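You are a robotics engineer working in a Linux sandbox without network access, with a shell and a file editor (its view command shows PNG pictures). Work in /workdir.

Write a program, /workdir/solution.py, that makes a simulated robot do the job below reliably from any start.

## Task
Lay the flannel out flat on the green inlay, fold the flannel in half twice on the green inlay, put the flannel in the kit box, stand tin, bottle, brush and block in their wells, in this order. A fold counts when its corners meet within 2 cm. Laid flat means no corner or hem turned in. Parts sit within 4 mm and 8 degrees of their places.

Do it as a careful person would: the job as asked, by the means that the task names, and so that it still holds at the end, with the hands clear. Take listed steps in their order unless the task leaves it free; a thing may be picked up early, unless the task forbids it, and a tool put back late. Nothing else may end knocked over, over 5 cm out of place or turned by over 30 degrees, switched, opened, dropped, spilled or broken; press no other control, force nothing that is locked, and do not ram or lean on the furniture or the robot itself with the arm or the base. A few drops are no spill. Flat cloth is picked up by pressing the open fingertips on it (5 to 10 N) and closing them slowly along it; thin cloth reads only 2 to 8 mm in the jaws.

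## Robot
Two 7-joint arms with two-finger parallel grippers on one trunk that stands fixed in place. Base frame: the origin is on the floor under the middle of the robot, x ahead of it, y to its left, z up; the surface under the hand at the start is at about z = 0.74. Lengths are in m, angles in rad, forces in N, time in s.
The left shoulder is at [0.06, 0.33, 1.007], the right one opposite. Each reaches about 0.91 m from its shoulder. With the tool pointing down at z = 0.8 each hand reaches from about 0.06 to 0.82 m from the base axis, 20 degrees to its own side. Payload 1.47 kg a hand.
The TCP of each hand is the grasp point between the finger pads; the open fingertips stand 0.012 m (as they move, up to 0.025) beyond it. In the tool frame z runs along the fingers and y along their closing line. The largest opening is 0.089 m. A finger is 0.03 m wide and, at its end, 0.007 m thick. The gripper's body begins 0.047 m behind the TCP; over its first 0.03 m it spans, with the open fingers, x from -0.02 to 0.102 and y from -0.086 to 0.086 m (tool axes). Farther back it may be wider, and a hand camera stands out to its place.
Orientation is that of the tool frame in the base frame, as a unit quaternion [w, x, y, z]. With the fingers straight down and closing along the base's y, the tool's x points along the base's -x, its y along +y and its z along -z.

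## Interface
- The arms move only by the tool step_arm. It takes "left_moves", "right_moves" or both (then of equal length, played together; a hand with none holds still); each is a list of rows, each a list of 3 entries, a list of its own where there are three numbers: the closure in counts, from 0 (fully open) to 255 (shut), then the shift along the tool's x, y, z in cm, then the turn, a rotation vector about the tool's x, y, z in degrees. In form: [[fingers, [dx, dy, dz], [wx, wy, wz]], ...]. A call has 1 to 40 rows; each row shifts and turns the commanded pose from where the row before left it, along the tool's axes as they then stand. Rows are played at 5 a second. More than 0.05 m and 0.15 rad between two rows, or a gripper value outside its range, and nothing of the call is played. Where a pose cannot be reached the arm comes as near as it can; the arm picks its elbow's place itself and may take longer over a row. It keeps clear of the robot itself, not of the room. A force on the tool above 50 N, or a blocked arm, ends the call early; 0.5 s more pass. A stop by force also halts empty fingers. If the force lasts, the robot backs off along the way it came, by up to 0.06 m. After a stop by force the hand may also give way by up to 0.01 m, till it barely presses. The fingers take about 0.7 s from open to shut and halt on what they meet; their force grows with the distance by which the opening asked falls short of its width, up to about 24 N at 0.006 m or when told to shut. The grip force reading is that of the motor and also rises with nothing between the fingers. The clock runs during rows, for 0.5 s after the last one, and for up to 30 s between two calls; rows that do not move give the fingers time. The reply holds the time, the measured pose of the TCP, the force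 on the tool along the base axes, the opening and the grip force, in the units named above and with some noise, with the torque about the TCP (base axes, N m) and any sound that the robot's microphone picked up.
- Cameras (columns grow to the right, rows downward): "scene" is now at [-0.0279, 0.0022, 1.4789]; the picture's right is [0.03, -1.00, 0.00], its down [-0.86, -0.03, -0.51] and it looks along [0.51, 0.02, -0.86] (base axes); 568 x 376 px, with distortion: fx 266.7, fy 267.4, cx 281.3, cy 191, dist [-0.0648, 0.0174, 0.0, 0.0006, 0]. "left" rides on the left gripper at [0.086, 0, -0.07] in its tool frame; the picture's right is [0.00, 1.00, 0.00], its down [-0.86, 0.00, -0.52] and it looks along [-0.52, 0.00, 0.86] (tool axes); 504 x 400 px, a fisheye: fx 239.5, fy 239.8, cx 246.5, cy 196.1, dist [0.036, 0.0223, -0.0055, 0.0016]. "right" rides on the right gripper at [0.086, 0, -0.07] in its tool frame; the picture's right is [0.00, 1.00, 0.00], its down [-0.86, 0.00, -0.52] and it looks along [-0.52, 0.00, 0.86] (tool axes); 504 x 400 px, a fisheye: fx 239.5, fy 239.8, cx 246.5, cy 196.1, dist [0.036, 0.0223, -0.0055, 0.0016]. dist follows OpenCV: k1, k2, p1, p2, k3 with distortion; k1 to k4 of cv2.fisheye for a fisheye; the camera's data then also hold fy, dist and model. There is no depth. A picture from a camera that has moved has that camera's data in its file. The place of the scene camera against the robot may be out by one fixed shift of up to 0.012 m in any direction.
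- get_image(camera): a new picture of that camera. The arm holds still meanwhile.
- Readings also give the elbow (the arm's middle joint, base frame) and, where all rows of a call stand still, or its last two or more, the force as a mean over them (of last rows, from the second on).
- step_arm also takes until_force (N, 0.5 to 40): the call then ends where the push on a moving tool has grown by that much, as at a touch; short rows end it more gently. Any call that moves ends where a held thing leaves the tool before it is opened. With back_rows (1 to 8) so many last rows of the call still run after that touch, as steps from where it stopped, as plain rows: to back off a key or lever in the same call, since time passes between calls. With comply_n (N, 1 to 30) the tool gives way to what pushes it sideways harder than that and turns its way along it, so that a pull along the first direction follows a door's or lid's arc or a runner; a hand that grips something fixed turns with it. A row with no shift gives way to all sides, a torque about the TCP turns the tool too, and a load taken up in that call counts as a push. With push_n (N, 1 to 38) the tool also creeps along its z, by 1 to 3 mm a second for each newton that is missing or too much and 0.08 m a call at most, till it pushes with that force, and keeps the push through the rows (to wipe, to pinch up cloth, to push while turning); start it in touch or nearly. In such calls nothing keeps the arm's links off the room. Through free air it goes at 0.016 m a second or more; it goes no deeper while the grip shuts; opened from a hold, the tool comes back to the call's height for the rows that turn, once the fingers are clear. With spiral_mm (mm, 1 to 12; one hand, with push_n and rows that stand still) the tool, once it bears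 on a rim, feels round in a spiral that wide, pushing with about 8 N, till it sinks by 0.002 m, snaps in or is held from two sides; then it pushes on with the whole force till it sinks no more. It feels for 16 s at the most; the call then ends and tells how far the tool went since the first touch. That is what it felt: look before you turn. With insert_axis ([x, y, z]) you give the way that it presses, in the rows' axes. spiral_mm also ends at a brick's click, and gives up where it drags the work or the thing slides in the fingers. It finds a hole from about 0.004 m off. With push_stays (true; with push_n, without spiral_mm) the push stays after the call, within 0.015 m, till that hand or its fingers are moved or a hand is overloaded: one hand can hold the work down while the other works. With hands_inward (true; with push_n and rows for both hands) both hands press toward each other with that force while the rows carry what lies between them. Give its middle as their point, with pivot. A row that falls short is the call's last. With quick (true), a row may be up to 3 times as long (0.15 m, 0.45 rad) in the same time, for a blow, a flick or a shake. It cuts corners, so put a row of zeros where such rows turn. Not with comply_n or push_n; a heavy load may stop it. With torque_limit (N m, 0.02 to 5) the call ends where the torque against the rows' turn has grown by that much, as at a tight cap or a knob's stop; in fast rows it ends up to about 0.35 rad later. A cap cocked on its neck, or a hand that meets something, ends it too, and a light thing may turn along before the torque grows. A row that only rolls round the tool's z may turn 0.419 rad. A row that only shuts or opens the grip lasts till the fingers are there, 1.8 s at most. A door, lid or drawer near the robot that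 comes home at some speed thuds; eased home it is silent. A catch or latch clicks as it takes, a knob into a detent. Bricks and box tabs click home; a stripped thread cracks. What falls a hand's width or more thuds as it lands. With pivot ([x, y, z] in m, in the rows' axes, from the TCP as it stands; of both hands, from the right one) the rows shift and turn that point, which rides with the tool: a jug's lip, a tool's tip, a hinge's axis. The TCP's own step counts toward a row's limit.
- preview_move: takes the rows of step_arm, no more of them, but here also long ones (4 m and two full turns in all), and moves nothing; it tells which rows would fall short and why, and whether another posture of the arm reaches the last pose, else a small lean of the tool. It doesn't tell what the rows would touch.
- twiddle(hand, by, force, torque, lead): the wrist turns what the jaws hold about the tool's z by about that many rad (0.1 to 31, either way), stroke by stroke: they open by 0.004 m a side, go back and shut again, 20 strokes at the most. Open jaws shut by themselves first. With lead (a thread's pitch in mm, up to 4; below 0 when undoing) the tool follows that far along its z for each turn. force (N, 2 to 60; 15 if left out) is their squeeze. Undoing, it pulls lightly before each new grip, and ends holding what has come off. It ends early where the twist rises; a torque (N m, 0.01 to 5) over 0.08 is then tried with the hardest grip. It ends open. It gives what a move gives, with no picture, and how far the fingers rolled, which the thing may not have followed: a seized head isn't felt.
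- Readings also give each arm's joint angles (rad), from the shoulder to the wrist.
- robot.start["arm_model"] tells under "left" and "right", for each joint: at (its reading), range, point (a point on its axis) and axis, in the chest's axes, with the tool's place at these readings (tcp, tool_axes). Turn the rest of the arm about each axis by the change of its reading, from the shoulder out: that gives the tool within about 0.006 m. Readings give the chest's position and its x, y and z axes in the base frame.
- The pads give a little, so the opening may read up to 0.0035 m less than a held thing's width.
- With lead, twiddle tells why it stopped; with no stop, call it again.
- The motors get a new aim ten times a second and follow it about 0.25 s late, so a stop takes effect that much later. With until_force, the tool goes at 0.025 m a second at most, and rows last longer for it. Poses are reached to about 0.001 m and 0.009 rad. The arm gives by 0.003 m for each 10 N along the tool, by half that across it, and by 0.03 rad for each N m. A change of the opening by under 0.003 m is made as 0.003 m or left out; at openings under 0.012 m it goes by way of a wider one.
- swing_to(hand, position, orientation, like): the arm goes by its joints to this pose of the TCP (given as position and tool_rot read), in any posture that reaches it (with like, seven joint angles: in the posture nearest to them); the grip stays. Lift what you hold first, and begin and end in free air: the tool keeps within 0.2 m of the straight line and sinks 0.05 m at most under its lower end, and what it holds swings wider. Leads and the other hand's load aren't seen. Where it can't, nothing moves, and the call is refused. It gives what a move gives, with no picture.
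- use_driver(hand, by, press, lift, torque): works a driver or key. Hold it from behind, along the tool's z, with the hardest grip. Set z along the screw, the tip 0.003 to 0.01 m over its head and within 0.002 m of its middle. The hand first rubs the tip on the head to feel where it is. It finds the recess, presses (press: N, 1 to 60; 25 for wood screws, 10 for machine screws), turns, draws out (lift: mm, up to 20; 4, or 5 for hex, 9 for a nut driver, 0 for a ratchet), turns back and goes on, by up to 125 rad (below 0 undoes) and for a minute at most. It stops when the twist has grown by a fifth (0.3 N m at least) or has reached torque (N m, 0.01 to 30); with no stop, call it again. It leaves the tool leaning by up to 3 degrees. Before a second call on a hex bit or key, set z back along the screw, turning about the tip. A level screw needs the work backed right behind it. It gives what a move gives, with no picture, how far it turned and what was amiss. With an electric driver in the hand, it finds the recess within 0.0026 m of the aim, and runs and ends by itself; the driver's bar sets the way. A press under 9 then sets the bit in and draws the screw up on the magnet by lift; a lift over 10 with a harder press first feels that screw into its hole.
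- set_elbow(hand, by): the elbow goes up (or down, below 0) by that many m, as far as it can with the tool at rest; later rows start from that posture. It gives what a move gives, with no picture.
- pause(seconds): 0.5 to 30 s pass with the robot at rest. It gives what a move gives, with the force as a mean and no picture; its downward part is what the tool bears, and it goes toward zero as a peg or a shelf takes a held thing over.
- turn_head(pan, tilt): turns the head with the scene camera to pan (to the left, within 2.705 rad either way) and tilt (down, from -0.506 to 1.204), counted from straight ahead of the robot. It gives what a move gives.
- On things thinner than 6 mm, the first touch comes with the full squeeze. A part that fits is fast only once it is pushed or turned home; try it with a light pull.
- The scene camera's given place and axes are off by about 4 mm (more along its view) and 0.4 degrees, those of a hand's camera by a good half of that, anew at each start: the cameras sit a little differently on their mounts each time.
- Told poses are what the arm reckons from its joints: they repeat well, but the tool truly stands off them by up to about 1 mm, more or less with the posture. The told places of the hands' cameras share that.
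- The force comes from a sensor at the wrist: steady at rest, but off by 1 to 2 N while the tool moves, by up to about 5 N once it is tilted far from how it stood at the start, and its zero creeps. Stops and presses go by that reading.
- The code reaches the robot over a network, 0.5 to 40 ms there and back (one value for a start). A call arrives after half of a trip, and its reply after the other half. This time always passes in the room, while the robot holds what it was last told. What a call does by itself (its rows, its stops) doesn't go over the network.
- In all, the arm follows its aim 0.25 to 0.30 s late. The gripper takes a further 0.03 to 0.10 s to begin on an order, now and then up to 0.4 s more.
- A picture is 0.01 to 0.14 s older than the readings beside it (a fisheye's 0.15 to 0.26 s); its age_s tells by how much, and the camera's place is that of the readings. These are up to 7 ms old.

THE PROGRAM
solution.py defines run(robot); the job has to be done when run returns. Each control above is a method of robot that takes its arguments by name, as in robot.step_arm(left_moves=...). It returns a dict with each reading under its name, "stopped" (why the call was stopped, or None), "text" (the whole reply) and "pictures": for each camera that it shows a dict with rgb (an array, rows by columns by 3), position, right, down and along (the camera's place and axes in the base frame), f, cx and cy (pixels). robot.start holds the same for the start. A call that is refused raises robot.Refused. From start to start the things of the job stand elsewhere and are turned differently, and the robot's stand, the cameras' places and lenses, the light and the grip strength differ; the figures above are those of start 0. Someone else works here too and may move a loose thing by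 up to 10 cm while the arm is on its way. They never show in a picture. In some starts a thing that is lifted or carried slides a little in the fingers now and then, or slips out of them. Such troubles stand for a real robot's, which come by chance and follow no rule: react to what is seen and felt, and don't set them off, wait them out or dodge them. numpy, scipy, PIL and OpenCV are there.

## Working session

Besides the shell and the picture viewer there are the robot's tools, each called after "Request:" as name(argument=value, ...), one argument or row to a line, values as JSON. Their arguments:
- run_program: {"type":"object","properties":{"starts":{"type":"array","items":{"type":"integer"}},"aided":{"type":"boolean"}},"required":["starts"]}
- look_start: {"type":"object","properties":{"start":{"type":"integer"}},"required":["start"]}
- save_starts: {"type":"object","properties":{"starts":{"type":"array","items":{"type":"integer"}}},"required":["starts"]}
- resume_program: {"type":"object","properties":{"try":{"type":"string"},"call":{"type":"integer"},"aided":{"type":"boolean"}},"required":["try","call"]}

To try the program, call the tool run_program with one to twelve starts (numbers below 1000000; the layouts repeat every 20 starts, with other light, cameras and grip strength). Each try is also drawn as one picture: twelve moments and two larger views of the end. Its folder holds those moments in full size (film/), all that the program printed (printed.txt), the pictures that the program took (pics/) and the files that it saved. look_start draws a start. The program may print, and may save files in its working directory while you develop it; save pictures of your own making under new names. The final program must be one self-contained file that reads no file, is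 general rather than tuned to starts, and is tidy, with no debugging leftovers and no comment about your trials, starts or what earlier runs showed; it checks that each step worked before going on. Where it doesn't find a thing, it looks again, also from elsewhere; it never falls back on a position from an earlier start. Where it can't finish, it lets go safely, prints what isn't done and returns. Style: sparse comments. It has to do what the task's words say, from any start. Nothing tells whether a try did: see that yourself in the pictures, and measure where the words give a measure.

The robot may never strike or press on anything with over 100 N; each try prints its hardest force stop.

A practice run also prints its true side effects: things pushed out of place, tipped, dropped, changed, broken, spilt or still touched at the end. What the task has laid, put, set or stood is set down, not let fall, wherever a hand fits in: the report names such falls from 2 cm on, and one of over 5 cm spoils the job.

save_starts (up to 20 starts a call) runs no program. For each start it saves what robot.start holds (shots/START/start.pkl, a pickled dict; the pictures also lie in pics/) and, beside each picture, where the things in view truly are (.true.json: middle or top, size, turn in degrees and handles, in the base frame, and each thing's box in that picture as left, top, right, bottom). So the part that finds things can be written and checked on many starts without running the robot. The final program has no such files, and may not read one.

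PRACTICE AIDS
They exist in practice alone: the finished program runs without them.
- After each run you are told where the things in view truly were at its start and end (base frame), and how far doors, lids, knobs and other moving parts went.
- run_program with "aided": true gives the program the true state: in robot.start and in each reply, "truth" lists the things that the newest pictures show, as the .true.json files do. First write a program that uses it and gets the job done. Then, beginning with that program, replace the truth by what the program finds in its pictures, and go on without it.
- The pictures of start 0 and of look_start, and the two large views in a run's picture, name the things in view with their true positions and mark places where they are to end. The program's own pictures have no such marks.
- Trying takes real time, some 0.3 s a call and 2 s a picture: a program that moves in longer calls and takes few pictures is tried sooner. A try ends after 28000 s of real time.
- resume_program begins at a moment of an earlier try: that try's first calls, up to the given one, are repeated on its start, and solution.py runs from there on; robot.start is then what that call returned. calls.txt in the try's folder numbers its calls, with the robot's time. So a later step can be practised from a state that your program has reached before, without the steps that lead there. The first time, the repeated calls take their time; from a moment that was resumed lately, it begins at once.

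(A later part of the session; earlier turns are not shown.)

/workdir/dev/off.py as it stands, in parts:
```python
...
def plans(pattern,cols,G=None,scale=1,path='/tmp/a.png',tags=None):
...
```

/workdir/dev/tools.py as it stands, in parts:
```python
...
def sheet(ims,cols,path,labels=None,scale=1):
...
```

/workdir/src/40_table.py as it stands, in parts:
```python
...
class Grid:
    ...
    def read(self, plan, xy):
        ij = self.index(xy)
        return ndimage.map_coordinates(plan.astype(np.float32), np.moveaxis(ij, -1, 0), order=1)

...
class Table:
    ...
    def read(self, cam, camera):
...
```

Request:
run_program(
  starts=[0,1,2,3,4,5,6,7,8,9],
  aided=true,
)

```text
start 0: the program ran to its end; ended at 98 s after 51 calls; force stops 0; side effects: none; picture: runs/026_start0/film.png
truly, at the start (base frame, m): flannel middle [0.469, 0.105, 0.756], its own corners [[0.581, 0.131, 0.741], [0.478, 0.104, 0.74], [0.302, 0.063, 0.741], [0.522, 0.137, 0.749]], 26% lying open; green inlay top [0.47, 0.1, 0.74], turned -90.0 degrees; kit box top [0.343, -0.265, 0.746], turned -109.0 degrees; kit box middle [0.374, -0.276, 0.755], turned -109.0 degrees; polish tin middle [0.623, -0.325, 0.763], turned 105.0 degrees; cleaner bottle middle [0.623, -0.41, 0.751], turned -173.0 degrees; round brush middle [0.633, -0.209, 0.773], turned 112.0 degrees; buffing block middle [0.606, -0.16, 0.776], turned -126.0 degrees; small goods board middle [0.614, -0.243, 0.743], turned -82.0 degrees
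truly, at the end (base frame, m): flannel middle [0.488, 0.243, 0.751], its own corners [[0.528, 0.292, 0.751], [0.457, 0.15, 0.758], [0.41, 0.138, 0.741], [0.579, 0.31, 0.741]], 27% lying open; green inlay top [0.47, 0.1, 0.74], turned -90.0 degrees; kit box top [0.343, -0.265, 0.746], turned -109.0 degrees; kit box middle [0.374, -0.276, 0.755], turned -109.0 degrees; polish tin middle [0.623, -0.325, 0.763], turned 105.0 degrees; cleaner bottle middle [0.623, -0.41, 0.751], turned -173.0 degrees; round brush middle [0.633, -0.209, 0.773], turned 112.0 degrees; buffing block middle [0.606, -0.16, 0.776], turned -126.0 degrees; small goods board middle [0.614, -0.243, 0.743], turned -82.0 degrees

start 1: the program ran to its end; ended at 88 s after 43 calls; force stops 0; side effects: none; picture: runs/026_start1/film.png
truly, at the start (base frame, m): flannel middle [0.405, 0.153, 0.754], its own corners [[0.519, 0.179, 0.741], [0.415, 0.157, 0.741], [0.26, 0.087, 0.741], [0.404, 0.235, 0.741]], 26% lying open; green inlay top [0.47, 0.15, 0.74], turned -90.0 degrees; kit box top [0.419, -0.174, 0.746], turned 92.0 degrees; kit box middle [0.386, -0.175, 0.755], turned 92.0 degrees; polish tin middle [0.634, -0.228, 0.763], turned 42.0 degrees; cleaner bottle middle [0.584, -0.308, 0.782], turned 58.0 degrees; round brush middle [0.615, -0.119, 0.773], turned -27.0 degrees; buffing block middle [0.632, -0.071, 0.776], turned 8.0 degrees; small goods board middle [0.606, -0.189, 0.743], turned -88.0 degrees
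truly, at the end (base frame, m): flannel middle [0.467, 0.24, 0.749], its own corners [[0.431, 0.08, 0.761], [0.476, 0.205, 0.741], [0.511, 0.331, 0.773], [0.398, 0.171, 0.743]], 33% lying open; green inlay top [0.47, 0.15, 0.74], turned -90.0 degrees; kit box top [0.419, -0.174, 0.746], turned 92.0 degrees; kit box middle [0.386, -0.175, 0.755], turned 92.0 degrees; polish tin middle [0.634, -0.228, 0.763], turned 42.0 degrees; cleaner bottle middle [0.584, -0.308, 0.782], turned 58.0 degrees; round brush middle [0.615, -0.119, 0.773], turned -27.0 degrees; buffing block middle [0.632, -0.071, 0.776], turned 8.0 degrees; small goods board middle [0.606, -0.189, 0.743], turned -88.0 degrees

start 2: the program ran to its end; ended at 90 s after 43 calls; force stops 0; side effects: none; picture: runs/026_start2/film.png
truly, at the start (base frame, m): flannel middle [0.479, -0.01, 0.754], its own corners [[0.618, -0.016, 0.742], [0.493, -0.021, 0.741], [0.353, -0.102, 0.741], [0.458, 0.07, 0.741]], 28% lying open; green inlay top [0.52, 0.05, 0.74], turned -90.0 degrees; kit box top [0.391, -0.314, 0.746], turned -89.0 degrees; kit box middle [0.424, -0.314, 0.755], turned -89.0 degrees; polish tin middle [0.621, -0.355, 0.763], turned -112.0 degrees; cleaner bottle middle [0.616, -0.471, 0.751], turned -3.0 degrees; round brush middle [0.646, -0.253, 0.773], turned -109.0 degrees; buffing block middle [0.586, -0.203, 0.767], turned 92.0 degrees; small goods board middle [0.64, -0.31, 0.743], turned -90.0 degrees
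truly, at the end (base frame, m): flannel middle [0.556, 0.116, 0.751], its own corners [[0.5, -0.063, 0.744], [0.472, 0.098, 0.742], [0.533, 0.281, 0.756], [0.493, 0.175, 0.741]], 30% lying open; green inlay top [0.52, 0.05, 0.74], turned -90.0 degrees; kit box top [0.391, -0.314, 0.746], turned -89.0 degrees; kit box middle [0.424, -0.314, 0.755], turned -89.0 degrees; polish tin middle [0.621, -0.355, 0.763], turned -112.0 degrees; cleaner bottle middle [0.616, -0.471, 0.751], turned -3.0 degrees; round brush middle [0.646, -0.253, 0.773], turned -109.0 degrees; buffing block middle [0.586, -0.203, 0.767], turned 92.0 degrees; small goods board middle [0.64, -0.31, 0.743], turned -90.0 degrees

start 3: the program ran to its end; ended at 92 s after 49 calls; force stops 0; side effects: none; picture: runs/026_start3/film.png
truly, at the start (base frame, m): flannel middle [0.432, 0.085, 0.758], its own corners [[0.535, 0.14, 0.748], [0.467, 0.081, 0.74], [0.329, -0.033, 0.741], [0.382, 0.193, 0.741]], 28% lying open; green inlay top [0.47, 0.15, 0.74], turned -90.0 degrees; kit box top [0.366, -0.334, 0.746], turned -25.0 degrees; kit box middle [0.38, -0.304, 0.755], turned -25.0 degrees; polish tin middle [0.608, -0.277, 0.763], turned -91.0 degrees; cleaner bottle middle [0.577, -0.347, 0.782], turned 173.0 degrees; round brush middle [0.608, -0.205, 0.773], turned -91.0 degrees; buffing block middle [0.597, -0.08, 0.77], turned -178.0 degrees; small goods board middle [0.608, -0.241, 0.743], turned -91.0 degrees
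truly, at the end (base frame, m): flannel middle [0.436, 0.312, 0.752], its own corners [[0.538, 0.347, 0.742], [0.353, 0.224, 0.747], [0.289, 0.198, 0.741], [0.496, 0.272, 0.741]], 31% lying open; green inlay top [0.47, 0.15, 0.74], turned -90.0 degrees; kit box top [0.366, -0.334, 0.746], turned -25.0 degrees; kit box middle [0.38, -0.304, 0.755], turned -25.0 degrees; polish tin middle [0.608, -0.277, 0.763], turned -91.0 degrees; cleaner bottle middle [0.577, -0.347, 0.782], turned 173.0 degrees; round brush middle [0.608, -0.205, 0.773], turned -91.0 degrees; buffing block middle [0.597, -0.08, 0.77], turned -178.0 degrees; small goods board middle [0.608, -0.241, 0.743], turned -91.0 degrees

start 4: the program ran to its end; ended at 100 s after 48 calls; force stops 0; side effects: none; picture: runs/026_start4/film.png
truly, at the start (base frame, m): flannel middle [0.395, 0.075, 0.756], its own corners [[0.509, 0.09, 0.752], [0.406, 0.073, 0.74], [0.253, 0.061, 0.741], [0.433, 0.121, 0.747]], 27% lying open; green inlay top [0.47, 0.1, 0.74], turned -90.0 degrees; kit box top [0.363, -0.247, 0.746], turned 176.0 degrees; kit box middle [0.361, -0.28, 0.755], turned 176.0 degrees; polish tin middle [0.542, -0.3, 0.76], turned -94.0 degrees; cleaner bottle middle [0.544, -0.203, 0.776], turned 0.0 degrees; round brush middle [0.667, -0.386, 0.757], turned -93.0 degrees; buffing block middle [0.65, -0.088, 0.752], turned 164.0 degrees; small goods board middle [0.59, -0.26, 0.743], turned -90.0 degrees
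truly, at the end (base frame, m): flannel middle [0.492, 0.276, 0.753], its own corners [[0.393, 0.234, 0.741], [0.382, 0.15, 0.743], [0.465, 0.34, 0.741], [0.507, 0.352, 0.789]], 30% lying open; green inlay top [0.47, 0.1, 0.74], turned -90.0 degrees; kit box top [0.363, -0.247, 0.746], turned 176.0 degrees; kit box middle [0.361, -0.28, 0.755], turned 176.0 degrees; polish tin middle [0.542, -0.3, 0.76], turned -94.0 degrees; cleaner bottle middle [0.544, -0.203, 0.776], turned 0.0 degrees; round brush middle [0.667, -0.386, 0.757], turned -93.0 degrees; buffing block middle [0.65, -0.088, 0.752], turned 164.0 degrees; small goods board middle [0.59, -0.26, 0.743], turned -90.0 degrees

start 5: the program ran to its end; ended at 85 s after 52 calls; force stops 0; side effects: none; picture: runs/026_start5/film.png
truly, at the start (base frame, m): flannel middle [0.578, -0.015, 0.757], its own corners [[0.679, 0.05, 0.741], [0.576, 0.007, 0.741], [0.438, -0.137, 0.741], [0.609, 0.041, 0.742]], 30% lying open; green inlay top [0.57, 0.05, 0.74], turned -90.0 degrees; kit box top [0.436, -0.372, 0.746], turned -89.0 degrees; kit box middle [0.469, -0.371, 0.755], turned -89.0 degrees; polish tin middle [0.704, -0.337, 0.763], turned 31.0 degrees; cleaner bottle middle [0.629, -0.424, 0.766], turned 43.0 degrees; round brush middle [0.716, -0.267, 0.773], turned 93.0 degrees; buffing block middle [0.612, -0.218, 0.752], turned -102.0 degrees; small goods board middle [0.696, -0.318, 0.743], turned -93.0 degrees
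truly, at the end (base frame, m): flannel middle [0.556, 0.128, 0.751], its own corners [[0.47, -0.017, 0.741], [0.552, 0.05, 0.74], [0.577, 0.214, 0.779], [0.49, 0.091, 0.776]], 32% lying open; green inlay top [0.57, 0.05, 0.74], turned -90.0 degrees; kit box top [0.436, -0.372, 0.746], turned -89.0 degrees; kit box middle [0.469, -0.371, 0.755], turned -89.0 degrees; polish tin middle [0.704, -0.337, 0.763], turned 31.0 degrees; cleaner bottle middle [0.629, -0.424, 0.766], turned 43.0 degrees; round brush middle [0.716, -0.267, 0.773], turned 93.0 degrees; buffing block middle [0.612, -0.218, 0.752], turned -102.0 degrees; small goods board middle [0.696, -0.318, 0.743], turned -93.0 degrees

start 6: the program ran to its end; ended at 94 s after 45 calls; force stops 0; side effects: none; picture: runs/026_start6/film.png
truly, at the start (base frame, m): flannel middle [0.563, 0.195, 0.757], its own corners [[0.664, 0.249, 0.741], [0.554, 0.23, 0.741], [0.406, 0.108, 0.741], [0.604, 0.249, 0.762]], 29% lying open; green inlay top [0.62, 0.2, 0.74], turned -90.0 degrees; kit box top [0.543, -0.209, 0.746], turned 5.0 degrees; kit box middle [0.54, -0.176, 0.755], turned 5.0 degrees; polish tin middle [0.721, -0.193, 0.763], turned -84.0 degrees; cleaner bottle middle [0.751, -0.273, 0.782], turned -163.0 degrees; round brush middle [0.74, -0.13, 0.773], turned 84.0 degrees; buffing block middle [0.731, -0.077, 0.776], turned -7.0 degrees; small goods board middle [0.717, -0.158, 0.743], turned -84.0 degrees
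truly, at the end (base frame, m): flannel middle [0.585, 0.276, 0.751], its own corners [[0.587, 0.164, 0.741], [0.724, 0.41, 0.751], [0.556, 0.185, 0.745], [0.519, 0.129, 0.745]], 34% lying open; green inlay top [0.62, 0.2, 0.74], turned -90.0 degrees; kit box top [0.543, -0.209, 0.746], turned 5.0 degrees; kit box middle [0.54, -0.176, 0.755], turned 5.0 degrees; polish tin middle [0.721, -0.193, 0.763], turned -84.0 degrees; cleaner bottle middle [0.751, -0.273, 0.782], turned -163.0 degrees; round brush middle [0.74, -0.13, 0.773], turned 84.0 degrees; buffing block middle [0.731, -0.077, 0.776], turned -7.0 degrees; small goods board middle [0.717, -0.158, 0.743], turned -84.0 degrees

start 7: the program ran to its end; ended at 96 s after 45 calls; force stops 0; side effects: none; picture: runs/026_start7/film.png
truly, at the start (base frame, m): flannel middle [0.433, 0.14, 0.756], its own corners [[0.543, 0.164, 0.741], [0.435, 0.138, 0.741], [0.283, 0.102, 0.741], [0.439, 0.207, 0.741]], 25% lying open; green inlay top [0.47, 0.15, 0.74], turned -90.0 degrees; kit box top [0.402, -0.146, 0.746], turned 175.0 degrees; kit box middle [0.4, -0.179, 0.755], turned 175.0 degrees; polish tin middle [0.594, -0.255, 0.763], turned -42.0 degrees; cleaner bottle middle [0.598, -0.379, 0.751], turned -172.0 degrees; round brush middle [0.594, -0.171, 0.773], turned -83.0 degrees; buffing block middle [0.576, -0.051, 0.752], turned 109.0 degrees; small goods board middle [0.598, -0.207, 0.743], turned -83.0 degrees
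truly, at the end (base frame, m): flannel middle [0.41, 0.282, 0.749], its own corners [[0.29, 0.169, 0.741], [0.378, 0.304, 0.741], [0.558, 0.386, 0.744], [0.445, 0.2, 0.741]], 39% lying open; green inlay top [0.47, 0.15, 0.74], turned -90.0 degrees; kit box top [0.402, -0.146, 0.746], turned 175.0 degrees; kit box middle [0.4, -0.179, 0.755], turned 175.0 degrees; polish tin middle [0.594, -0.255, 0.763], turned -42.0 degrees; cleaner bottle middle [0.598, -0.379, 0.751], turned -172.0 degrees; round brush middle [0.594, -0.171, 0.773], turned -83.0 degrees; buffing block middle [0.576, -0.051, 0.752], turned 109.0 degrees; small goods board middle [0.598, -0.207, 0.743], turned -83.0 degrees

start 8: the program ran to its end; ended at 85 s after 48 calls; force stops 0; side effects: none; picture: runs/026_start8/film.png
truly, at the start (base frame, m): flannel middle [0.505, 0.189, 0.755], its own corners [[0.61, 0.185, 0.741], [0.507, 0.177, 0.741], [0.357, 0.114, 0.741], [0.549, 0.271, 0.741]], 30% lying open; green inlay top [0.52, 0.2, 0.74], turned -90.0 degrees; kit box top [0.423, -0.146, 0.746], turned -177.0 degrees; kit box middle [0.425, -0.179, 0.755], turned -177.0 degrees; polish tin middle [0.626, -0.235, 0.763], turned 130.0 degrees; cleaner bottle middle [0.721, -0.258, 0.751], turned -88.0 degrees; round brush middle [0.633, -0.134, 0.773], turned -20.0 degrees; buffing block middle [0.63, -0.048, 0.776], turned 11.0 degrees; small goods board middle [0.644, -0.16, 0.743], turned -88.0 degrees
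truly, at the end (base frame, m): flannel middle [0.494, 0.298, 0.747], its own corners [[0.449, 0.15, 0.741], [0.497, 0.217, 0.744], [0.588, 0.331, 0.741], [0.379, 0.339, 0.746]], 39% lying open; green inlay top [0.52, 0.2, 0.74], turned -90.0 degrees; kit box top [0.423, -0.146, 0.746], turned -177.0 degrees; kit box middle [0.425, -0.179, 0.755], turned -177.0 degrees; polish tin middle [0.626, -0.235, 0.763], turned 130.0 degrees; cleaner bottle middle [0.721, -0.258, 0.751], turned -88.0 degrees; round brush middle [0.633, -0.134, 0.773], turned -20.0 degrees; buffing block middle [0.63, -0.048, 0.776], turned 11.0 degrees; small goods board middle [0.644, -0.16, 0.743], turned -88.0 degrees

start 9: the program ran to its end; ended at 104 s after 51 calls; force stops 0; side effects: none; picture: runs/026_start9/film.png
truly, at the start (base frame, m): flannel middle [0.455, 0.167, 0.756], its own corners [[0.557, 0.209, 0.741], [0.467, 0.186, 0.741], [0.318, 0.086, 0.741], [0.462, 0.243, 0.741]], 29% lying open; green inlay top [0.52, 0.2, 0.74], turned -90.0 degrees; kit box top [0.442, -0.126, 0.746], turned -167.0 degrees; kit box middle [0.449, -0.158, 0.755], turned -167.0 degrees; polish tin middle [0.657, -0.292, 0.762], turned 2.0 degrees; cleaner bottle middle [0.714, -0.059, 0.751], turned 91.0 degrees; round brush middle [0.669, -0.108, 0.773], turned -78.0 degrees; buffing block middle [0.64, -0.06, 0.776], turned -90.0 degrees; small goods board middle [0.64, -0.16, 0.743], turned -90.0 degrees
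truly, at the end (base frame, m): flannel middle [0.505, 0.336, 0.75], its own corners [[0.518, 0.397, 0.778], [0.476, 0.223, 0.746], [0.45, 0.198, 0.741], [0.556, 0.254, 0.741]], 30% lying open; green inlay top [0.52, 0.2, 0.74], turned -90.0 degrees; kit box top [0.442, -0.126, 0.746], turned -167.0 degrees; kit box middle [0.449, -0.158, 0.755], turned -167.0 degrees; polish tin middle [0.657, -0.292, 0.762], turned 2.0 degrees; cleaner bottle middle [0.714, -0.059, 0.751], turned 91.0 degrees; round brush middle [0.669, -0.108, 0.773], turned -78.0 degrees; buffing block middle [0.64, -0.06, 0.776], turned -90.0 degrees; small goods board middle [0.64, -0.16, 0.743], turned -90.0 degrees
```

```bash
cd /workdir; python3 -c "
exec(open('dev/off.py').read())
ims,lb=plans('runs/026_start*',4,tags=['over'])
ims=[i for k,i in enumerate(ims) if k%4]; lb=[i for k,i in enumerate(lb) if k%4]
sheet(ims,6,'/tmp/a.png',lb,0.95)
"; grep -c CRASH runs/026*/log.txt | tr '\n' ' '
```

```text
runs/026_start0/log.txt:0 runs/026_start1/log.txt:0 runs/026_start2/log.txt:0 runs/026_start3/log.txt:0 runs/026_start4/log.txt:0 runs/026_start5/log.txt:0 runs/026_start6/log.txt:0 runs/026_start7/log.txt:0 runs/026_start8/log.txt:0 runs/026_start9/log.txt:0 
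```

View /tmp/a.png

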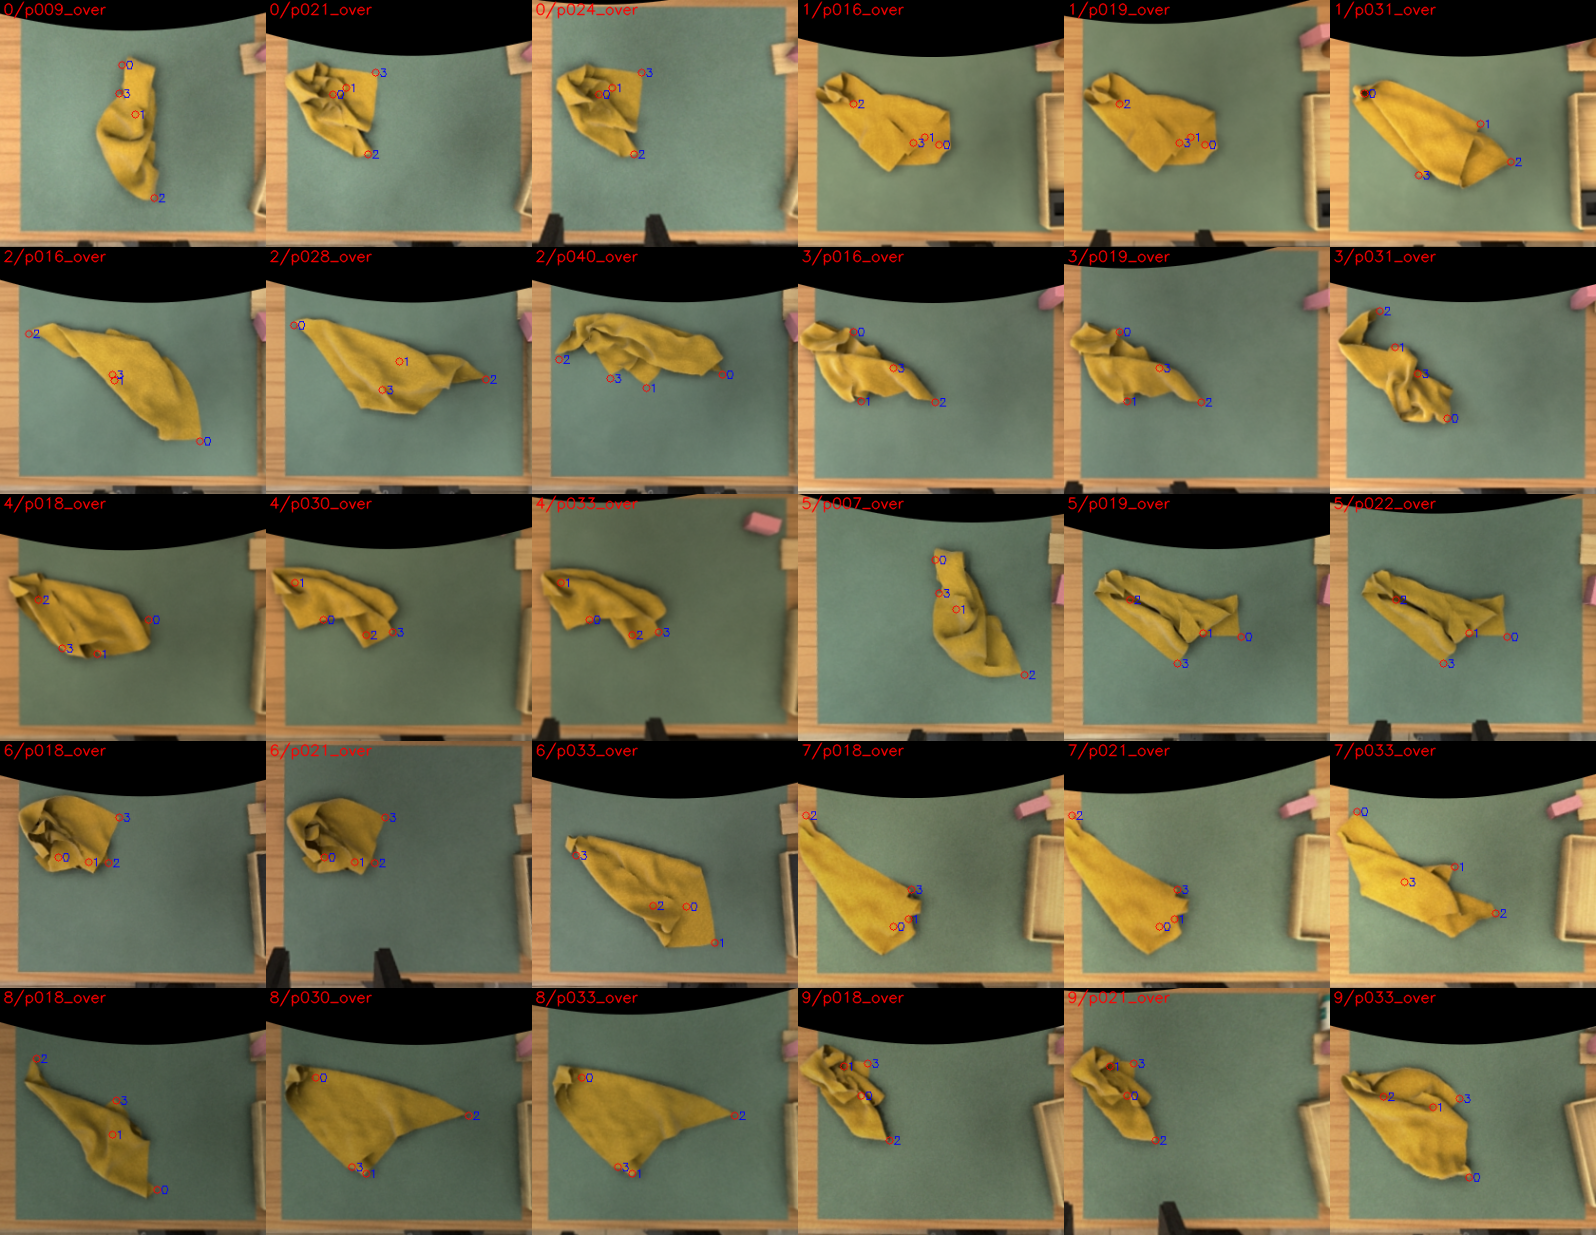

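```bash
cd /workdir && cat /tmp/ed.py; cat dev/drycloth.py; cat dev/dry.py; sed -n 1,40p src/60_box.py
```

```text
def sub(path, old, new):
    path='/workdir/src/'+path
    s=open(path).read(); assert s.count(old)==1,(path,old[:60],s.count(old)); open(path,'w').write(s.replace(old,new))
def cut(path, start, end, new):
    path='/workdir/src/'+path
    s=open(path).read(); a=s.index(start); b=s.index(end,a) if end else len(s); open(path,'w').write(s[:a]+new+s[b:])
import sys,time
exec(open('/workdir/dev/dry.py').read())
src=open('/workdir/dev/plancheck.py').read(); exec(src[src.index('FULL='):src.index('for n in')])
def poly(t,P):
    m=np.zeros(t.grid.shape,np.uint8); cv2.fillPoly(m,[np.int32(np.round(t.grid.index(np.array(P))))[:,::-1]],1); return Shape(t.grid,m>0)
def rect(t,c,a,b,ang,skew=0): return poly(t,[c+toward(ang)*u*a/2+across(toward(ang))*(v*b/2+u*skew) for u,v in((1,1),(-1,1),(-1,-1),(1,-1))])
Flannel.closer=lambda s,shape,h,tip:(shape,tip); Flannel.unmoved=lambda *a:True
_ab=Pincers.abandon
def ab(s,h): out.append('ABANDON'); _ab(s,h)
Pincers.abandon=ab
_go=Pincers.go
def go(s,st,*a,**k):
    r=_go(s,st,*a,**k); LE.append(max(norm(aim_of(x[h][1])[1]) for x in st for h in x))
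    if not r: out.append('GOFAIL')
    return r
Pincers.go=go
import os
if os.environ.get('WHY'):
    _re=Rig.rehearse
    def re(s,poses,q=None,cl=None):
        g,e=_re(s,poses,q,cl)
        if cl and g<=0.006:
            qq=dict(q); op=dict(s.opening)
            for k,stage in enumerate(zip(*poses.values())):
                bad=None
                for h,(p,R,w) in zip(poses,stage):
                    x=s.chain[h].solve(p,R,qq[h],rounds=10); op[h]=w
                    if x is None or not s.chain[h].allows(x): bad=('limit',h,x if x is None else np.round(x,2)); break
                    qq[h]=x
                    if cl(h,x,w)<=0.006: bad=('scene',h)
                if not bad and s.off_wall('right',qq['right'])<=0.002: bad=('wall',np.round(qq['right'],2))
                if not bad and s.room(qq,op)<=0.006: bad=('arms',)
                if bad: print('   why',n,len(out),k,'/',len(poses[h]),round(g,3),*bad,[np.round(x[0],2) for x in stage]); break
        return g,e
    Rig.rehearse=re
    _fl=Rig.fly
    def fl(s,ways,**k):
        a={h:(np.round(s.place(h),2),round(aim_of(s.axes(h))[0])) for h in HANDS}; x=_fl(s,ways,**k)
        if not x: print('   nofly',n,len(out),a,{h:(np.round(w[-1][0],2),round(aim_of(w[-1][1])[0])) for h,w in ways.items()})
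        return x
    Rig.fly=fl
    _rc=Rig.reach
    def rc(s,h,place,hd,lean=(0,0),along=None):
        try: return _rc(s,h,place,hd,lean,along)
        except Unreachable:
            if along is None: print('   unreach',n,len(out),h,np.round(place(aim(hd,lean)),2),round(hd))
            raise
    Rig.reach=rc
for n in (map(int,sys.argv[1:]) if sys.argv[1:] else range(20)):
    r=Dry(n); rig=Rig(r); t=Table(rig); t.survey(t.read(Cam(r.start['pictures']['scene']),'scene')); t.park(); tr=truth(n); sc=Scene(t); t.look=lambda h:True
    c=np.array(tr['kit box']['centre'][:2]); k=np.array(tr['kit box top']['top'][:2]); sc.box=Box(c,bearing(c-k)-90,t.z)
    sc.things={k.name:true_thing(k,tr[FULL[k.name]],n) for k in KINDS}; out=[]; f=Flannel(sc); G=t.mid; H=f.home; t0=time.time()
    def step(name,fn,shape,xy=H,h=0.42):
        global cloth_plan,LE
        LE=[0]; cloth_plan=lambda *a:(shape.mask,np.ones_like(shape.mask)); f.overview(xy,h); ta=r.t
        try: x=fn(shape)
        except Unreachable: x='UNREACH'
        out.append('%s%s(%d,%ds)'%(name,'' if x is True or isinstance(x,np.ndarray) or x is None else ' '+str(x).upper(),max(LE),r.t-ta))
    def heap(s):
        global cloth_plan
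        A=H+(-0.12,-0.16)+0.45*toward(58); cone=poly(t,[A,A-toward(75)*0.27,A-toward(58)*0.39,A-toward(42)*0.28]); cloth_plan=lambda *a:(cone.mask,None); return f.open_heap(s)
    def spread(away):
        def fn(s):
            f.let_go_at=[p for p,_,_ in s.tips() if (p-s.mid)@toward(away)>0]; f_h=f.hems; f.hems=lambda s:f_h(s)[:1]; plan=f.plan_spread(s); f.hems=f_h
            return bool(plan) and f.pinch_tips(s,*plan[:3]) and f.hang_and_lay(plan[3],SIDE-0.03)
        return fn
    step('heap',heap,poly(t,[G+(-0.18,-0.05),G+(-0.05,0.07),G+(0.13,0),G+(0,-0.05)]))
    for nm,away,ang in(('near',0,0),('far',180,0),('L',-60,30),('R',60,-30),): step(nm,spread(away),rect(t,H,.312,.312,ang) if ang==0 else rect(t,H+(0.02,0),.312,.312,ang))
    for sk in(0.01,-0.01): step('sq',lambda s:f.square_up(s,Quad(s)) or (r.t-0>0),rect(t,H,.312,.312,0,sk))
    step('f1',f.fold_once,rect(t,H,.312,.312,3))
    c=H+(0.01,0); step('f2',f.fold_twice,rect(t,c,.312,.158,25),c)
    c=H+(0.035,-0.05); step('box',f.into_box,rect(t,c,.16,.16,0),c,0.26); b=sc.box.world(Box.BAY); step('in',lambda s:bool(f.is_in_box(s)),rect(t,b,.16,.16,sc.box.yaw),b,0.3)
    step('fetch',lambda s:f.fetch(s) or f.hands.holding(['right']),rect(t,b,.16,.16,sc.box.yaw),b); _ab(f.hands,H)
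    print(n,np.round(G,2),round(H[1]-G[1],2),' '.join(out),'short',r.short,'gap %.3f'%r.worst,'sw',r.swings,'%.0fs'%(time.time()-t0),flush=True)
exec(open('/workdir/dev/off.py').read())
class Dry:
    "kinematics-only stand-in for the robot"
    class Refused(Exception): pass
    def __init__(s,i,q=None):
        s.start=pickle.load(open(f'/workdir/shots/{i}/start.pkl','rb')); s.rig=Rig(s); s.rig.wall=truth(i)['green inlay']['top'][1]-0.70
        s.q={h:s.rig.joints(h) for h in HANDS}; s.w={h:0.0887 for h in HANDS}; s.t=0; s.worst=1; s.short=0; s.truth=None; s.swings=0
    def reply(s,stopped=None):
        r={'stopped':stopped,'t':round(s.t,1),'text':'','truth':s.truth,'pictures':s.start['pictures']}
        for h in HANDS:
            p,R,_,_=s.rig.chain[h].frames(s.q[h]); x,y,z,w=Rotation.from_matrix(R).as_quat()
            r.update({h+'_position':np.round(p,4).tolist(),h+'_tool_rot':[w,x,y,z],h+'_joint angles':s.q[h].tolist(),h+'_gripper_width':max(s.w[h],0.0036),h+'_force':[0,0,0],h+'_finger_force':0})
        return r
    def step_arm(s,left_moves=None,right_moves=None,quick=False,**k):
        mv={h:m for h,m in zip(HANDS,(left_moves,right_moves)) if m}; pose={h:s.rig.chain[h].frames(s.q[h])[:2] for h in mv}
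        assert len({len(m) for m in mv.values()})==1 and len(next(iter(mv.values())))<=40
        for rows in zip(*mv.values()):
            s.t+=0.2
            for h,(c,d,w) in zip(mv,rows):
                f=3 if quick else 1
                assert norm(d)<=5*f and np.radians(norm(w))<=0.15*f,(d,w)
                p,R=pose[h]; pose[h]=p+R@np.array(d)/100,R@turn(np.radians(w)); s.w[h]=np.interp(-c,[-x for x in COUNTS],OPENINGS)
                q=s.rig.chain[h].solve(*pose[h],s.q[h])
                if q is None or not s.rig.chain[h].allows(q,0): s.short+=1; print('  DRY short',h,np.round(pose[h][0],3),np.round(aim_of(pose[h][1])[0]),None if q is None else np.round(q,2)); return s.reply()
                s.q[h]=q
            g=s.rig.room(s.q,s.w); s.worst=min(s.worst,g)
            if g<0: print('  DRY gap',round(g,3),[np.round(pose[h][0],3) for h in mv])
        s.t+=0.5; return s.reply()
    def swing_to(s,hand,position,orientation,like):
        q0=s.q[hand]; q1=np.array(like); s.swings+=1
        g=min(s.rig.room({**s.q,hand:q0+(q1-q0)*u},s.w) for u in np.linspace(0,1,15))
        if g<0: print('  DRY swing refused',hand,round(g,3)); raise s.Refused('near')
        s.q[hand]=q1; s.t+=3; return s.reply()
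    def get_image(s,camera): return s.reply()
    def pause(s,seconds): return s.reply()
def box_distance(points, half):
    d = np.abs(points) - half
    return np.linalg.norm(np.maximum(d, 0), axis=-1) + np.minimum(d.max(-1), 0)


class Box:
    """The kit box. In its own frame the row of wells runs along x and the insert lies toward y."""

    HALF = np.array([0.106, 0.136])
    RIM, INSERT, FLOOR = 0.03, 0.027, 0.008
    BAY, BAY_HALF = np.array([0.0, -0.033]), np.array([0.1, 0.097])
    ROW = 0.097
    WELLS = {'tin': (-0.066, 0.023), 'bottle': (-0.016, 0.012), 'brush': (0.029, 0.018), 'block': (0.075, 0.0135)}

    def __init__(self, mid, yaw, z):
        self.mid, self.yaw, self.z = np.array(mid, float), float(yaw), z
        self.seen = {}

    def world(self, uv):
        return self.mid + np.asarray(uv) @ spin(self.yaw)[:2, :2].T

    def local(self, xy):
        return (np.asarray(xy)[..., :2] - self.mid) @ spin(self.yaw)[:2, :2]

    def well(self, name):
        return self.world((self.WELLS[name][0], self.ROW))

    def distance(self, points):
        uv, z = self.local(points), points[..., 2:] - self.z
        outer = box_distance(np.concatenate([uv, z], -1), np.r_[self.HALF, self.RIM])
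        bay = box_distance(np.concatenate([uv - self.BAY, z - 1 - self.FLOOR], -1), np.r_[self.BAY_HALF, 1])
        return np.maximum(outer, -bay)

    @classmethod
    def search(cls, table, cam):
        """The box in one picture, by its dark insert beside the pale bay; None if it doesn't show."""
        grid = Grid((table.low[0] - 0.1, table.rig.wall), table.high + (0.2, 0.0), 0.004)
        grey = (np.abs(cam.red - 0.15) < 0.2) & (np.abs(cam.blue - 0.1) < 0.17)
        dark = grey & (cam.level < 0.58) & (cam.red + cam.blue > 0.1) & ~cam.hidden
        pale = (cam.red > 0.15) & (cam.red < 0.39) & (cam.blue < -0.12) | (cam.blue < -0.55)
```

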